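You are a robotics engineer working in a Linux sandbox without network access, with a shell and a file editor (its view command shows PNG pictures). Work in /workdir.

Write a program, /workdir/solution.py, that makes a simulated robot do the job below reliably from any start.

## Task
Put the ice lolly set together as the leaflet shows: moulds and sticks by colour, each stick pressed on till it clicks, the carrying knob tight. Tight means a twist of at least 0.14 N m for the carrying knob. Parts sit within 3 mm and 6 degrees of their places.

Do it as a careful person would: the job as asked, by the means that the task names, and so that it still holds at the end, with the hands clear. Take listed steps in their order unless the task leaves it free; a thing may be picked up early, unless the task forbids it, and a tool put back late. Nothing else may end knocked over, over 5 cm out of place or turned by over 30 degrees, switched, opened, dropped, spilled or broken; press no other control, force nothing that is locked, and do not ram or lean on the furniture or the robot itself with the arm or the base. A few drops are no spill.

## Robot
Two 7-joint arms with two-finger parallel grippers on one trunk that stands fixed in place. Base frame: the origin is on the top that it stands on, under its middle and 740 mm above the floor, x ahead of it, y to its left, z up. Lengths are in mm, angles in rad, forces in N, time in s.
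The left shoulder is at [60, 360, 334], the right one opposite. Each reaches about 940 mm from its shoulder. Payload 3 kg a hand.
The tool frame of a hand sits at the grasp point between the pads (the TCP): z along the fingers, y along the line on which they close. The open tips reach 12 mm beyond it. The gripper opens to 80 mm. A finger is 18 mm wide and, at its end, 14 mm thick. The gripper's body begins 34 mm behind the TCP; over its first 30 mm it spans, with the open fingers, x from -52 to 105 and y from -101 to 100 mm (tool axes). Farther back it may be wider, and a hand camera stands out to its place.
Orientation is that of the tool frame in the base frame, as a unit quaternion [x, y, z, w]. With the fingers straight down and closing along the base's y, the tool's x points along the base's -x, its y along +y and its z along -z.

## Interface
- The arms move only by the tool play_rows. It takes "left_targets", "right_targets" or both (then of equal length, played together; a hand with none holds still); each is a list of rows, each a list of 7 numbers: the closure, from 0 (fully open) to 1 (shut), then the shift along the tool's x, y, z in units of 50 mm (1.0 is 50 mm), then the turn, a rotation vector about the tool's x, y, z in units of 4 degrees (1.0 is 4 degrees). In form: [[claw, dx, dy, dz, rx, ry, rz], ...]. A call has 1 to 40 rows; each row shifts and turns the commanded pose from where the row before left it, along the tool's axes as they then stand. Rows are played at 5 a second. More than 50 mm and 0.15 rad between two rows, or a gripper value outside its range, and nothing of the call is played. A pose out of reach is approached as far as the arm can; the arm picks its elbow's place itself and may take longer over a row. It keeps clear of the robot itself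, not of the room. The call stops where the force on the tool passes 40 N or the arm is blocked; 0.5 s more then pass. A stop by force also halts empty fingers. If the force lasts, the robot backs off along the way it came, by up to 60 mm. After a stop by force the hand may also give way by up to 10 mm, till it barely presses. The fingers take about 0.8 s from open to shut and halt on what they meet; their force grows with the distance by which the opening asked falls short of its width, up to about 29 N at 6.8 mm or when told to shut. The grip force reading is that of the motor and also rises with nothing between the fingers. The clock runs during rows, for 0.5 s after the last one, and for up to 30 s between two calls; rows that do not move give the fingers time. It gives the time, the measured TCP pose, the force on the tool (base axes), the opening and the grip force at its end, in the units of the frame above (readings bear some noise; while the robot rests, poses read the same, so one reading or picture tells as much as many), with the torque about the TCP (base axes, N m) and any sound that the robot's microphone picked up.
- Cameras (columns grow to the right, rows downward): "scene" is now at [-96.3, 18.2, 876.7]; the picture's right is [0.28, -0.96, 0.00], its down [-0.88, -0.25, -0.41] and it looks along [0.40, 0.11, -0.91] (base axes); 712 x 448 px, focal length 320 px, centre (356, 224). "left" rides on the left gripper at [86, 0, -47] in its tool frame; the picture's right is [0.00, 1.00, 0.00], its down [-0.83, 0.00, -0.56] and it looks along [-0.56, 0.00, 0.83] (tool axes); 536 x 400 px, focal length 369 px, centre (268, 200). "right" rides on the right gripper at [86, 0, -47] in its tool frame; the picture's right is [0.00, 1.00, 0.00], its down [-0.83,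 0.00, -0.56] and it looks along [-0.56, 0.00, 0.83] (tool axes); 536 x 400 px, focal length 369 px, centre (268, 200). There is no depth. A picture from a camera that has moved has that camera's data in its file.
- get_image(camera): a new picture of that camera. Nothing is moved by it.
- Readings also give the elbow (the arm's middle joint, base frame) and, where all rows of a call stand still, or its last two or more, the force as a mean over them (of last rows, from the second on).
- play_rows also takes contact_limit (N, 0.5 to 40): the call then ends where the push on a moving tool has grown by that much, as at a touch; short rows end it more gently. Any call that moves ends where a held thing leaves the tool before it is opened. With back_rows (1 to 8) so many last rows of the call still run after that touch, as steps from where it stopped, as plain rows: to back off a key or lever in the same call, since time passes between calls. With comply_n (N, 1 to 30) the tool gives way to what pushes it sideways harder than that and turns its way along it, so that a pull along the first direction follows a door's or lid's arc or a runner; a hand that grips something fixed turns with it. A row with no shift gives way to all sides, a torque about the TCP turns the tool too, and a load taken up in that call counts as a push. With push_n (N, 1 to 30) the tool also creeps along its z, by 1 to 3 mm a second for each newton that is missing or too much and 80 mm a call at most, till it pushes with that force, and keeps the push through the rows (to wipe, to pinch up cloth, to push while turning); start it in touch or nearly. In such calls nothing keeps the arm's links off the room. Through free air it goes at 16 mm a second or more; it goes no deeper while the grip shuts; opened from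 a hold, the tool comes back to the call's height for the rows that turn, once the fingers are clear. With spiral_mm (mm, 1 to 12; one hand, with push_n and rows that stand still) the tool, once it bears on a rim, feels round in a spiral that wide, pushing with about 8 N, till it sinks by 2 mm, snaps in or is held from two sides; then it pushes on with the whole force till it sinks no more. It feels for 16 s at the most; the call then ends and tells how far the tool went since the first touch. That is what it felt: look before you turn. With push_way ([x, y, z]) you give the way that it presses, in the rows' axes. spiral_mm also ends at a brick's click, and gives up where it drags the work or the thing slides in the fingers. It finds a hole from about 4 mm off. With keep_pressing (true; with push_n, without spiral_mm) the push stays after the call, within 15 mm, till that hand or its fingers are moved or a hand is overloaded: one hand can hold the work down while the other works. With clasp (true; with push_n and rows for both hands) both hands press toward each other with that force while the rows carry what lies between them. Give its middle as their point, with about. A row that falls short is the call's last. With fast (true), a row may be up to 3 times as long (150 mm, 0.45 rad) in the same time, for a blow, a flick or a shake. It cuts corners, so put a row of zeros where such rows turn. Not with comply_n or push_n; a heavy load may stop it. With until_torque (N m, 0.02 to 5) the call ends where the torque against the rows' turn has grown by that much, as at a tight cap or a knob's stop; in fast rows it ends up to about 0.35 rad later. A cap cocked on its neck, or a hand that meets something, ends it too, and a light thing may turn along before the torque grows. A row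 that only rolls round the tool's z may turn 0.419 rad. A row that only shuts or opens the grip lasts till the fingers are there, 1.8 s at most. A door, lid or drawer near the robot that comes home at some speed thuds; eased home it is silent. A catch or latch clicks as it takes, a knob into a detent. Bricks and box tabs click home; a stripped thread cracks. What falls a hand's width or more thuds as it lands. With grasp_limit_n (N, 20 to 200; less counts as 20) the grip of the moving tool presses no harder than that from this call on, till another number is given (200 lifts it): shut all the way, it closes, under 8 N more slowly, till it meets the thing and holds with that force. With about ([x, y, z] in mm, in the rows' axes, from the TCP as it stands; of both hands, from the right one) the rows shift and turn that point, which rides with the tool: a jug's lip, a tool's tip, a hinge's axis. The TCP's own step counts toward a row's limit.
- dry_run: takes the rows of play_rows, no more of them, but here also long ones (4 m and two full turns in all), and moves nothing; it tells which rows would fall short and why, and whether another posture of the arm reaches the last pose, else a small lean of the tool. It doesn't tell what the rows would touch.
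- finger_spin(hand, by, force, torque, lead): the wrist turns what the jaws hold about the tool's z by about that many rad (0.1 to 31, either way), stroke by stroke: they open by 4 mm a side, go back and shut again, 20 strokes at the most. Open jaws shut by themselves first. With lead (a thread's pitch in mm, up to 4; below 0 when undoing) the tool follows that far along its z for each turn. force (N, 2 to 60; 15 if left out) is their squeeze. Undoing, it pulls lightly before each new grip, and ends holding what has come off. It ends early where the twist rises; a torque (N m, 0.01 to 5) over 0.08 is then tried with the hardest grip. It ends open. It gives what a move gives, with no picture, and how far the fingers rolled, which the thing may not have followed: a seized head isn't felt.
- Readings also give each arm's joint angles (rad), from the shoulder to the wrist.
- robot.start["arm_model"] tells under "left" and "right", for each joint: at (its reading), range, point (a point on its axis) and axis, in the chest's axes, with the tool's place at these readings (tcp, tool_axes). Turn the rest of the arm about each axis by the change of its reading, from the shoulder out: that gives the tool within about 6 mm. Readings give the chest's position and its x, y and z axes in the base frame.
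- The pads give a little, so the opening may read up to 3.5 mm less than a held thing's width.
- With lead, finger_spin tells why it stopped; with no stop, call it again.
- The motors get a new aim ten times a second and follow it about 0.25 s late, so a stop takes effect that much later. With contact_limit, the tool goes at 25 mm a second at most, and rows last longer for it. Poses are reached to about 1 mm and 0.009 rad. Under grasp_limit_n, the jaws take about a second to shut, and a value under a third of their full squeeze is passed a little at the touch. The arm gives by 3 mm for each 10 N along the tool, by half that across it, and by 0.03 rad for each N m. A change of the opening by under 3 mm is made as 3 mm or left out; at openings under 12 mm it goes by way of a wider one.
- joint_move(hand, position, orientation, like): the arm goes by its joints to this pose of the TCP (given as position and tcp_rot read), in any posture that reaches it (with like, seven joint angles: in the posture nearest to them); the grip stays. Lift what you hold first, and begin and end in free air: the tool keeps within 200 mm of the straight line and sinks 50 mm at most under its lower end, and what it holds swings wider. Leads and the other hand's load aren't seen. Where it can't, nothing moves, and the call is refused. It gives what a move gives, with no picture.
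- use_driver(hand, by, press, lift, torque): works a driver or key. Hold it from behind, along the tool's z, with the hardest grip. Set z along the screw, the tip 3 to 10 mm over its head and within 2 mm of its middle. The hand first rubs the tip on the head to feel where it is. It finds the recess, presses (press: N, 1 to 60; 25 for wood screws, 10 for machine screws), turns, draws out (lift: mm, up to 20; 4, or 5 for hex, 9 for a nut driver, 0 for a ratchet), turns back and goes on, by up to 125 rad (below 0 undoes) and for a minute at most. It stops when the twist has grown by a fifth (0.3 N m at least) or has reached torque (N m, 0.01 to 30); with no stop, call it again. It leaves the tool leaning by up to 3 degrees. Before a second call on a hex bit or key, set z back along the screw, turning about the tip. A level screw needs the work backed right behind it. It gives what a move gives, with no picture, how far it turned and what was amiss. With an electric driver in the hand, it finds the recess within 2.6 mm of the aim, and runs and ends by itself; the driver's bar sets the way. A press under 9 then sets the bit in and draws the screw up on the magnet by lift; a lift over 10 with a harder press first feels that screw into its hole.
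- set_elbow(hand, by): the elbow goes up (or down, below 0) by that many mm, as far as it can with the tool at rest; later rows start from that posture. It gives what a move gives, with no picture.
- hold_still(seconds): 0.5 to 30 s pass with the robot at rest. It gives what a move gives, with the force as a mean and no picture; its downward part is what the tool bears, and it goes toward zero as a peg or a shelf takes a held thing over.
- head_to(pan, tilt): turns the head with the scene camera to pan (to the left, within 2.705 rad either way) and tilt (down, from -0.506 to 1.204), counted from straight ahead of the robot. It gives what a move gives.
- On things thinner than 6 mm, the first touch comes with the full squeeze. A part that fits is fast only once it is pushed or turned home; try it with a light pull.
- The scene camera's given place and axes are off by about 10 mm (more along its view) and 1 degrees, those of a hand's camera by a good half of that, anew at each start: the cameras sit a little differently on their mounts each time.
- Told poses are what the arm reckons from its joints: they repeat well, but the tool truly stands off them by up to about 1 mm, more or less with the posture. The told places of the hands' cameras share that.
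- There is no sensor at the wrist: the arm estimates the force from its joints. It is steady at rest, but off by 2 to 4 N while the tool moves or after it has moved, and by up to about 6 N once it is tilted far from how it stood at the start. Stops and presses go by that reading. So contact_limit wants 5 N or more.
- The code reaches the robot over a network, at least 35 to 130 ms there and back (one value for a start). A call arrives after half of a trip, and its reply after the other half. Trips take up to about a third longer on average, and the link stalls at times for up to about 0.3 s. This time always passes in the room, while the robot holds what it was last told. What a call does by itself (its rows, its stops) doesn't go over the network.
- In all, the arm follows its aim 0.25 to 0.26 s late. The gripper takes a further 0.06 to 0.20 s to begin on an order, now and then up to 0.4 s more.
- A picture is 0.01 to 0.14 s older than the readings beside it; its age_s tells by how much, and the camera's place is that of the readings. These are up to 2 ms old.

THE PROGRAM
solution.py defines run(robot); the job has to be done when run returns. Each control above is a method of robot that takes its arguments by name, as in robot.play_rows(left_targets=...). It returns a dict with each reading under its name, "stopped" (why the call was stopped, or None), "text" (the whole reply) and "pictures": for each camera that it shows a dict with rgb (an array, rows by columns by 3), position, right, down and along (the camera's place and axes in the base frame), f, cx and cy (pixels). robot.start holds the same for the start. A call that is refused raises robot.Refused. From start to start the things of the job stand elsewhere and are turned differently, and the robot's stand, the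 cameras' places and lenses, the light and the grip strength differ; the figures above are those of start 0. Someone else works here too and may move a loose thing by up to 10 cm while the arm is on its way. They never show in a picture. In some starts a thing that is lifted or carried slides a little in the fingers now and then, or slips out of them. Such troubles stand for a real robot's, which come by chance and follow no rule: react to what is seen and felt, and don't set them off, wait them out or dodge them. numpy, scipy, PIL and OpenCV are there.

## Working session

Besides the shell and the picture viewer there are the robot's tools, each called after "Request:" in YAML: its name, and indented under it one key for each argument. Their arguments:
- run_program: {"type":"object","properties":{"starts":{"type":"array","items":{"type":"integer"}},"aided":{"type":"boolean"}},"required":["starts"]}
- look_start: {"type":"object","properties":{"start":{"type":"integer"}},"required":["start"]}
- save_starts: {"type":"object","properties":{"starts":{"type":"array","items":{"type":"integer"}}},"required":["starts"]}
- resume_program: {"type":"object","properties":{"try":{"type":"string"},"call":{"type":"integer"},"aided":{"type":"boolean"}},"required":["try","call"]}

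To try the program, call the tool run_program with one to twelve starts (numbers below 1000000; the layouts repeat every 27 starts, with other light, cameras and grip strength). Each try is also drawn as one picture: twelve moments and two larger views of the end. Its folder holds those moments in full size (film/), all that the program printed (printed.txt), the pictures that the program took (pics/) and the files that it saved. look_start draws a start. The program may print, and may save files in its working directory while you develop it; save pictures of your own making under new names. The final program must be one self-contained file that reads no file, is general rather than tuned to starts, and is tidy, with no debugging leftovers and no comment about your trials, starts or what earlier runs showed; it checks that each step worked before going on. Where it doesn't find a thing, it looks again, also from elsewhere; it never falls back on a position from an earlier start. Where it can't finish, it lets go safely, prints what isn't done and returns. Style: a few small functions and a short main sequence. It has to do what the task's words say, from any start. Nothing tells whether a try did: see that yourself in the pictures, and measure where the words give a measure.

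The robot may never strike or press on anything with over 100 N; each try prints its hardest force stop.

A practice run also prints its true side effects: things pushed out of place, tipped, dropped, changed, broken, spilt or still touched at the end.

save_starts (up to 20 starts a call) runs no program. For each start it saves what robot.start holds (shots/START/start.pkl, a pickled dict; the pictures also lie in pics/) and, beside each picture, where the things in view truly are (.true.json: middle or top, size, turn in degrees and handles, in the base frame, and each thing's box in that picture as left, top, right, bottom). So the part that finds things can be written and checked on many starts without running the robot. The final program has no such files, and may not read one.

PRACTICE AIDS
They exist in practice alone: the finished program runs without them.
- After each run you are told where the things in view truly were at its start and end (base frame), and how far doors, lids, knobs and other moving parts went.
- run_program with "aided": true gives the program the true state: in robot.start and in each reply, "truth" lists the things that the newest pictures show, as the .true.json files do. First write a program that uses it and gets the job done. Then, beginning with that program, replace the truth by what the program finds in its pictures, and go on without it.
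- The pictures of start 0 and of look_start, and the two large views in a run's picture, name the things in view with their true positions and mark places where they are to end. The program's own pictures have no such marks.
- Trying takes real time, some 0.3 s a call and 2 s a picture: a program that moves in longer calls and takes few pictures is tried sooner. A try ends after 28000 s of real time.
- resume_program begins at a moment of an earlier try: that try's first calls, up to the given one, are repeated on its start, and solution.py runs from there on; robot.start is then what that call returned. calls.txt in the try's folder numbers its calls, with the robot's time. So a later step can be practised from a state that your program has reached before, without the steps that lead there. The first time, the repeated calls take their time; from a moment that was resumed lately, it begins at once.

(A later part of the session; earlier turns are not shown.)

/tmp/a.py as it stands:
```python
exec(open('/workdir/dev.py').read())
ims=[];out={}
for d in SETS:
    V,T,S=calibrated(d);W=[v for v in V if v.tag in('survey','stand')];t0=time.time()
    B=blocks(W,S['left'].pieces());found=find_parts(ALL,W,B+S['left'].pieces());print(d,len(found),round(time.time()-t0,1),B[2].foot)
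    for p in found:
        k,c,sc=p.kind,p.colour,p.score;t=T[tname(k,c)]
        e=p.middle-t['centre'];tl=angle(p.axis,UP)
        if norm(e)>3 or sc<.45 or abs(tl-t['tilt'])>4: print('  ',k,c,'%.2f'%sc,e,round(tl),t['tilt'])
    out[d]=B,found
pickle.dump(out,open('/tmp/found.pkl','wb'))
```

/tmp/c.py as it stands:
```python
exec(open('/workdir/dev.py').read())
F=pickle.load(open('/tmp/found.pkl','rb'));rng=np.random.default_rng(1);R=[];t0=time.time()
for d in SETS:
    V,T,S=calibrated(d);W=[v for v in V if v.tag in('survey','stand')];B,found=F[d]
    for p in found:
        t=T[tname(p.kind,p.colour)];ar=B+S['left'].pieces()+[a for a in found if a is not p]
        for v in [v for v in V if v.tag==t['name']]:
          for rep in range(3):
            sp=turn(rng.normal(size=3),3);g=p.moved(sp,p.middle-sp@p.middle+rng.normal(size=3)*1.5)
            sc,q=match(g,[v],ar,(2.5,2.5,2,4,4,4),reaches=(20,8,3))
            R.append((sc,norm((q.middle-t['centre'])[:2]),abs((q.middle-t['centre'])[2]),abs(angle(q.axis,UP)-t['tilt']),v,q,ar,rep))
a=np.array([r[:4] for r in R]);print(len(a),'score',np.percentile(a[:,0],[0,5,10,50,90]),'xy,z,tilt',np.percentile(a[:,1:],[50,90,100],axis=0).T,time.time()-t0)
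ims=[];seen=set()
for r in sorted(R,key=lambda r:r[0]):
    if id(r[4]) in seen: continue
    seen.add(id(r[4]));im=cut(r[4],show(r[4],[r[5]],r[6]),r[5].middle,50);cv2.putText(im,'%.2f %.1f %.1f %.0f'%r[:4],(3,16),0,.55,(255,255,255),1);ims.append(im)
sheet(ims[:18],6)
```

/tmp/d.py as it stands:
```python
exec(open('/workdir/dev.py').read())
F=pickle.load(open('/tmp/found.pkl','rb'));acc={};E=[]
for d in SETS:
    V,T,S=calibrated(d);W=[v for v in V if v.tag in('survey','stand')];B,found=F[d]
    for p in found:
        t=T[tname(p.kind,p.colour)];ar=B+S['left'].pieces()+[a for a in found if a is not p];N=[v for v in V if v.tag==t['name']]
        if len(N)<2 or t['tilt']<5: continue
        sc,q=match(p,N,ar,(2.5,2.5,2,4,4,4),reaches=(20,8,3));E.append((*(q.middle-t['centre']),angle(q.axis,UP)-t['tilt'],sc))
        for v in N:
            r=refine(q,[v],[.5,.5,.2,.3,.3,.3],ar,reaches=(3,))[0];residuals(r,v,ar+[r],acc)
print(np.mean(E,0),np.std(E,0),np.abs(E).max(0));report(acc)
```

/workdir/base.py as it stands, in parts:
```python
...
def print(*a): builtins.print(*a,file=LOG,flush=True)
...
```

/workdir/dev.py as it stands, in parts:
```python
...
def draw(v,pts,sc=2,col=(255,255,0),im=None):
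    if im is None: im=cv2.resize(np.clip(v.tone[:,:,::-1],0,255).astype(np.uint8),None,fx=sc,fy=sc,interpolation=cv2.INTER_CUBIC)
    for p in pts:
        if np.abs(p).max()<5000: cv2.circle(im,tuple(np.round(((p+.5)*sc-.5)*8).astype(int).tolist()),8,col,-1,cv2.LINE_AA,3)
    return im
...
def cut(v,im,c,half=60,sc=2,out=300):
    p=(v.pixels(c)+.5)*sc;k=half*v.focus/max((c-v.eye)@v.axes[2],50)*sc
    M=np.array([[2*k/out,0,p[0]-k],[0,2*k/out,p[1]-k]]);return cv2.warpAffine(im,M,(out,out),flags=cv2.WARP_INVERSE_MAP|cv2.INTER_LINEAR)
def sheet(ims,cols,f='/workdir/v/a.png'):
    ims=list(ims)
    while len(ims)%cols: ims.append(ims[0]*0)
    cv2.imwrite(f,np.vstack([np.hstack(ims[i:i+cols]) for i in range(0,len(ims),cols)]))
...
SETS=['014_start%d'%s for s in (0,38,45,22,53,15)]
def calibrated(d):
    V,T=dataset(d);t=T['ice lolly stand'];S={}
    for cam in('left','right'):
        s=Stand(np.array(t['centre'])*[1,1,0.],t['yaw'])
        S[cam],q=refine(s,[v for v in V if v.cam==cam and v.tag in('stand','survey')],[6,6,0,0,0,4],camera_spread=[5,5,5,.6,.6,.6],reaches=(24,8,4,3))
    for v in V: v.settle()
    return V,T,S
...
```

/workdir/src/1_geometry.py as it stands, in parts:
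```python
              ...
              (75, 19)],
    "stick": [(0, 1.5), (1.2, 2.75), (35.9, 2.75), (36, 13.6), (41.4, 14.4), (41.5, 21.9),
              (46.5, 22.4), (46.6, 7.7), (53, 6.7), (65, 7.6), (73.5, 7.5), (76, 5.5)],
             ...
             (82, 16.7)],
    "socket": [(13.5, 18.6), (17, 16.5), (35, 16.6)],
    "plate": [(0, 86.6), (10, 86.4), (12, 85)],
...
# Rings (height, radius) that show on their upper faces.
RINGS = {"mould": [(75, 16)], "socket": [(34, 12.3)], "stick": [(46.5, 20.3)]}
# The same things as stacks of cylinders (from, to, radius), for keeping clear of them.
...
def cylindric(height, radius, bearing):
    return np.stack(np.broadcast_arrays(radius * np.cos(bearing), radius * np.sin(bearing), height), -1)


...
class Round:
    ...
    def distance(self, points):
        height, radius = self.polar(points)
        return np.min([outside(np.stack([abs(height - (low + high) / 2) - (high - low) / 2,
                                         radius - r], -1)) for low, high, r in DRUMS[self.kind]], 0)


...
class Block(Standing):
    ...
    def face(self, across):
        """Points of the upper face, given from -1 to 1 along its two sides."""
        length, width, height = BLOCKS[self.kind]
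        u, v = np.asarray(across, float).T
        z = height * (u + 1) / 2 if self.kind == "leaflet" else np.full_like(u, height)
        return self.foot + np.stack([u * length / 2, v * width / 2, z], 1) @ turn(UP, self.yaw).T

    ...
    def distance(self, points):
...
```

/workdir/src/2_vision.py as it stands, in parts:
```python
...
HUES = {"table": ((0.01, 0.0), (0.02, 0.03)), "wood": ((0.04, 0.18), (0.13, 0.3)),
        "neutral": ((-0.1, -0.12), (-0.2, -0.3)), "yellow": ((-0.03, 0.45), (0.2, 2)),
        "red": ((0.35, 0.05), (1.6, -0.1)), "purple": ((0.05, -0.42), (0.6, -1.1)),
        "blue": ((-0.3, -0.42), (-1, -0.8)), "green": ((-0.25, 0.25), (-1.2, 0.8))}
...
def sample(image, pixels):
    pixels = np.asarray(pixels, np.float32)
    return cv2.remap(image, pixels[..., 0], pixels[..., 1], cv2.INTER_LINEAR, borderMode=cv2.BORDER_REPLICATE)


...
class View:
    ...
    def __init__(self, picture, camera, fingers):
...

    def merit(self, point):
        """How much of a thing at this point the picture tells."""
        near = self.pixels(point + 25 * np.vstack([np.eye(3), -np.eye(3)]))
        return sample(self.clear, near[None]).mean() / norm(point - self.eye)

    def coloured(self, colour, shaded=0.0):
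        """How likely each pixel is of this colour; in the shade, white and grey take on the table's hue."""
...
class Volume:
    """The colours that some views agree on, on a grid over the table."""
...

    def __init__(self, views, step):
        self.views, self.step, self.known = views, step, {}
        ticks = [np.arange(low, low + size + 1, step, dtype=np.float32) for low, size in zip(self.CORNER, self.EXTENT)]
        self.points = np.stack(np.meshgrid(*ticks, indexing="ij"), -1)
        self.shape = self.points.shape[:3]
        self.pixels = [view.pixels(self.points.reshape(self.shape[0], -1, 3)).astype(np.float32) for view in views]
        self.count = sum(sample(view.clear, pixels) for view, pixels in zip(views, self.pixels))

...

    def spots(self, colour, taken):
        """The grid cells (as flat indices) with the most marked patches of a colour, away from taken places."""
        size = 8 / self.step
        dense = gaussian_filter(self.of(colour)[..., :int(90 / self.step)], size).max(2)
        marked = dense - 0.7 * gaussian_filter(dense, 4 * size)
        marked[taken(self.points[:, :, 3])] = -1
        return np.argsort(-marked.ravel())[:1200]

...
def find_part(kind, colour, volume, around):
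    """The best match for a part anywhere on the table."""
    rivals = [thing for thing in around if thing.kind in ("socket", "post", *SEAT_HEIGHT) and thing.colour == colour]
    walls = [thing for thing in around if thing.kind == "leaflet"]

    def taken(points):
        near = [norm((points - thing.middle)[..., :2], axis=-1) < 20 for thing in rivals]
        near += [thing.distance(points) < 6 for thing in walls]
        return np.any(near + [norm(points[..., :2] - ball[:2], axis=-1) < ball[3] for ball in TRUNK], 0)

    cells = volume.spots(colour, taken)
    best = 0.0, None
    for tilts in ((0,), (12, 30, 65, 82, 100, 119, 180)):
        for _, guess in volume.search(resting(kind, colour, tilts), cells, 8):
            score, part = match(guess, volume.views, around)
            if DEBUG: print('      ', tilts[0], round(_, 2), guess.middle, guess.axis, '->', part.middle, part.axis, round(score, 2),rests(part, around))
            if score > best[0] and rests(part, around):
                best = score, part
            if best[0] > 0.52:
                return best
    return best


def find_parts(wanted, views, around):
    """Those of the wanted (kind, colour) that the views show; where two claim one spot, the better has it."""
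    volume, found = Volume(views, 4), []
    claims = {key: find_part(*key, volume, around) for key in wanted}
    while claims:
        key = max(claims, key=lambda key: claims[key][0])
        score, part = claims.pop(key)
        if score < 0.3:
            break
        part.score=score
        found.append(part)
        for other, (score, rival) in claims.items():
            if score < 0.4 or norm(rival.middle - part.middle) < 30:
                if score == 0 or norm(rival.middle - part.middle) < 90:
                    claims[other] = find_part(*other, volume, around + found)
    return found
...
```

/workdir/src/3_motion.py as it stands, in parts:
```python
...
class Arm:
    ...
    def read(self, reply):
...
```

```bash
cd /workdir; python - <<'E'
s=open('src/1_geometry.py').read()
a=s.index('    "stick": [(0, 1.5)');b=s.index('    "socket": [(13.5')
s=s[:a]+'''    "stick": [(-0.3, 1.8), (1, 3), (35.4, 3), (35.5, 13), (41.4, 14.8), (41.5, 21.9), (46.7, 22.6),
              (46.8, 8.2), (53, 7), (65, 7.8), (73, 7.3), (75.7, 5.3)],
    "knob": [(0.2, 8.4), (0.8, 8.9), (17, 8.9), (25, 7), (56.5, 7), (64.8, 18.4), (80, 18.5), (82, 16.2)],
'''+s[b:]
s=s.replace('(46.5, 20.3)','(46.7, 20.5)')
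open('src/1_geometry.py','w').write(s)
E
python /tmp/a.py; python /tmp/c.py; python /tmp/d.py | awk '{print $1,$2,$3,$4,$9,$10,$11,$12,$13,$14,$15,$16,$17,$18,$19,$20}'
```

```text
014_start0 13 12.2 [515.46  61.09   0.  ]
   stick white 0.42 [-0.36  1.72 -2.49] 5 0
014_start38 13 10.2 [616.84 111.99   0.  ]
   mould purple 0.65 [ 2.09  1.68 -2.26] 3 0
014_start45 13 8.4 [566.6  -39.88   0.  ]
014_start22 13 9.4 [569.26 -23.77   0.  ]
   stick yellow 0.54 [-0.25  0.58 -0.35] 4 0
   stick red 0.53 [1.49 1.61 6.42] 122 118
014_start53 12 14.2 [616.66  60.76   0.  ]
   mould red 0.51 [-2.8   3.56  1.62] 6 0
014_start15 13 6.8 [516.72   9.75   0.  ]
162 score [0.36 0.47 0.47 0.6  0.7 ] xy,z,tilt [[0.8  1.88 3.39]
 [0.98 2.67 3.9 ]
 [1.02 2.15 5.14]] 15.943274736404419
[0.06 0.01 1.06 0.02 0.76 0.08] [1.22 1.54 2.84 1.68 0.71]     
knob rim 0.2 8.4 dh,dr [0.21 0.49] mad 0.36       
knob rim 0.8 8.9 dh,dr [-0.16 -0.08] mad 0.28       
knob rim 64.8 18.4 dh,dr [-0.18 -0.21] mad 0.62       
knob rim 80.0 18.5 dh,dr [-0.11 -0.12] mad 0.36       
knob rim 82.0 16.2 dh,dr [ 0.14 -0.2 ] mad 0.33     
knob side 0.8 8.9 dh,dr [ 0. -0.01] mad 0.36      
knob side 17.0 8.9 dh,dr [-0. -0.09] mad 0.28       
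knob side 25.0 7.0 dh,dr [-0. 0.01] mad 0.31       
knob side 56.5 7.0 dh,dr [-0. 0.23] mad 0.33       
knob side 64.8 18.4 dh,dr [-0. 0.] mad 0.49       
stick rim -0.3 1.8 dh,dr [-0.08 -0.03] mad 0.32       
stick rim 1.0 3.0 dh,dr [-0.24 -0.3 ] mad 0.57      
stick rim 35.5 13.0 dh,dr [-0.03 0.11] mad 0.30       
stick rim 41.5 21.9 dh,dr [ 0.01 -0.03] mad 0.30      
stick rim 46.7 20.5 dh,dr [-0.01 0.15] mad 0.23       
stick rim 46.7 22.6 dh,dr [0.04 0.08] mad 0.24       
stick rim 73.0 7.3 dh,dr [ 0.03 -0.1 ] mad 0.47     
stick rim 75.7 5.3 dh,dr [-0.33 0.06] mad 0.48       
stick side 1.0 3.0 dh,dr [ 0. -0.03] mad 0.30      
stick side 35.5 13.0 dh,dr [-0. 0.17] mad 0.53       
stick side 41.5 21.9 dh,dr [-0. 0.03] mad 0.25       
stick side 46.8 8.2 dh,dr [0. 0.16] mad 0.40       
stick side 53.0 7.0 dh,dr [-0. 0.24] mad 0.50       
stick side 65.0 7.8 dh,dr [0. 0.11] mad 0.53       
stick side 73.0 7.3 dh,dr [0. 0.05] mad 0.31       
```

```bash
cd /workdir; python - <<'E'
s=open('src/2_vision.py').read()
a=s.index("    def __init__(self, views, step):");b=s.index("    def spots")
s=s[:a]+'''    def __init__(self, views, step, leaflet=None):
        """With the leaflet given, it is left out, and so are wide colourless areas such as the floor."""
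        self.views, self.step, self.leaflet, self.known = views, step, leaflet, {}
        ticks = [np.arange(low, low + size + 1, step, dtype=np.float32) for low, size in zip(self.CORNER, self.EXTENT)]
        self.points = np.stack(np.meshgrid(*ticks, indexing="ij"), -1)
        self.shape = self.points.shape[:3]
        self.pixels = [view.pixels(self.points.reshape(self.shape[0], -1, 3)).astype(np.float32) for view in views]
        self.masks = [view.clear_of(leaflet) if leaflet else view.clear for view in views]
        self.count = sum(map(sample, self.masks, self.pixels))

    def of(self, colour):
        if colour not in self.known:
            total = 0
            for view, mask, pixels in zip(self.views, self.masks, self.pixels):
                odds = view.coloured(colour) * mask
                if self.leaflet and colour not in HUES:
                    size = int(100 * view.focus / view.eye[2])
                    odds *= np.interp(cv2.blur(odds, (size, size)), (0.25, 0.55), (1, 0.35))
                total += sample(cv2.GaussianBlur(odds, (0, 0), self.step / 4), pixels)
            self.known[colour] = (total / (self.count + np.float32(0.5))).reshape(self.shape)
        return self.known[colour]

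'''+s[b:]
s=s.replace('''    def merit(self''','''    def clear_of(self, block):
        """The pixels that show neither the fingers nor this block."""
        points = block.face(list(product(np.linspace(-1.03, 1.03, 9), repeat=2)))
        points = np.vstack([points, points * [1, 1, 0]])
        pixels = self.pixels(points[(points - self.eye) @ self.axes[2] > 30]).astype(np.int32)
        mask = self.clear.copy()
        return cv2.fillConvexPoly(mask, cv2.convexHull(pixels), 0) if len(pixels) > 2 else mask

    def merit(self''')
s=s.replace("volume, found = Volume(views, 4), []","volume, found = Volume(views, 4, next(thing for thing in around if thing.kind == \"leaflet\")), []")
s=s.replace('''    walls = [thing for thing in around if thing.kind == "leaflet"]
''','').replace("near += [thing.distance(points) < 6 for thing in walls]","near.append(volume.leaflet.distance(points) < 0)")
open('src/2_vision.py','w').write(s)
E
python /tmp/a.py; cp /tmp/a.py test_find.py; cp /tmp/c.py test_near.py
```

```text
014_start0 13 12.4 [515.46  61.09   0.  ]
   stick white 0.42 [-0.36  1.72 -2.49] 5 0
014_start38 13 10.5 [616.84 112.     0.  ]
   mould purple 0.65 [ 2.09  1.68 -2.26] 3 0
014_start45 13 10.1 [566.6  -39.88   0.  ]
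014_start22 13 10.3 [569.26 -23.77   0.  ]
   stick yellow 0.54 [-0.25  0.58 -0.35] 4 0
   stick red 0.53 [1.49 1.61 6.42] 122 118
014_start53 13 11.3 [616.66  60.76   0.  ]
   mould red 0.51 [-2.8   3.56  1.62] 6 0
   stick white 0.47 [-2.84 -1.27  2.07] 57 65
014_start15 13 6.8 [516.72   9.75   0.  ]
```

```bash
cd /workdir; cat > /tmp/b.py <<'E'
exec(open('/workdir/dev.py').read())
C=[]
for d in SETS+['013_start0']:
    V,T,S=calibrated(d)
    for v in V:
        m=v.merit(np.array([20,0,90.]))*v.merit(np.array([20,0,30.]))
        if m>0: C.append((m,v))
C.sort(key=lambda c:-c[0]);ims=[]
for m,v in C[:12:2]:
    im=None
    for z,col in((0,(255,255,0)),(60,(0,255,0)),(120,(0,0,255)),(180,(255,0,255))):
        im=draw(v,v.pixels(np.vstack([cylindric(z,55,np.arange(40)*np.pi/20),[[x,0,z] for x in range(60,101,10)]])),2,col,im)
    ims.append(cut(v,im,np.array([20,0,70.]),130,out=500));print(v.eye)
sheet(ims,3)
E
python /tmp/b.py
```

```text
[320.36  94.44 188.92]
[320.2  134.61 189.42]
[328.61 -22.88 201.51]
[320.67 -17.93 190.12]
[ 341.5  -426.88  443.93]
[ 338.38 -417.97  432.4 ]
```

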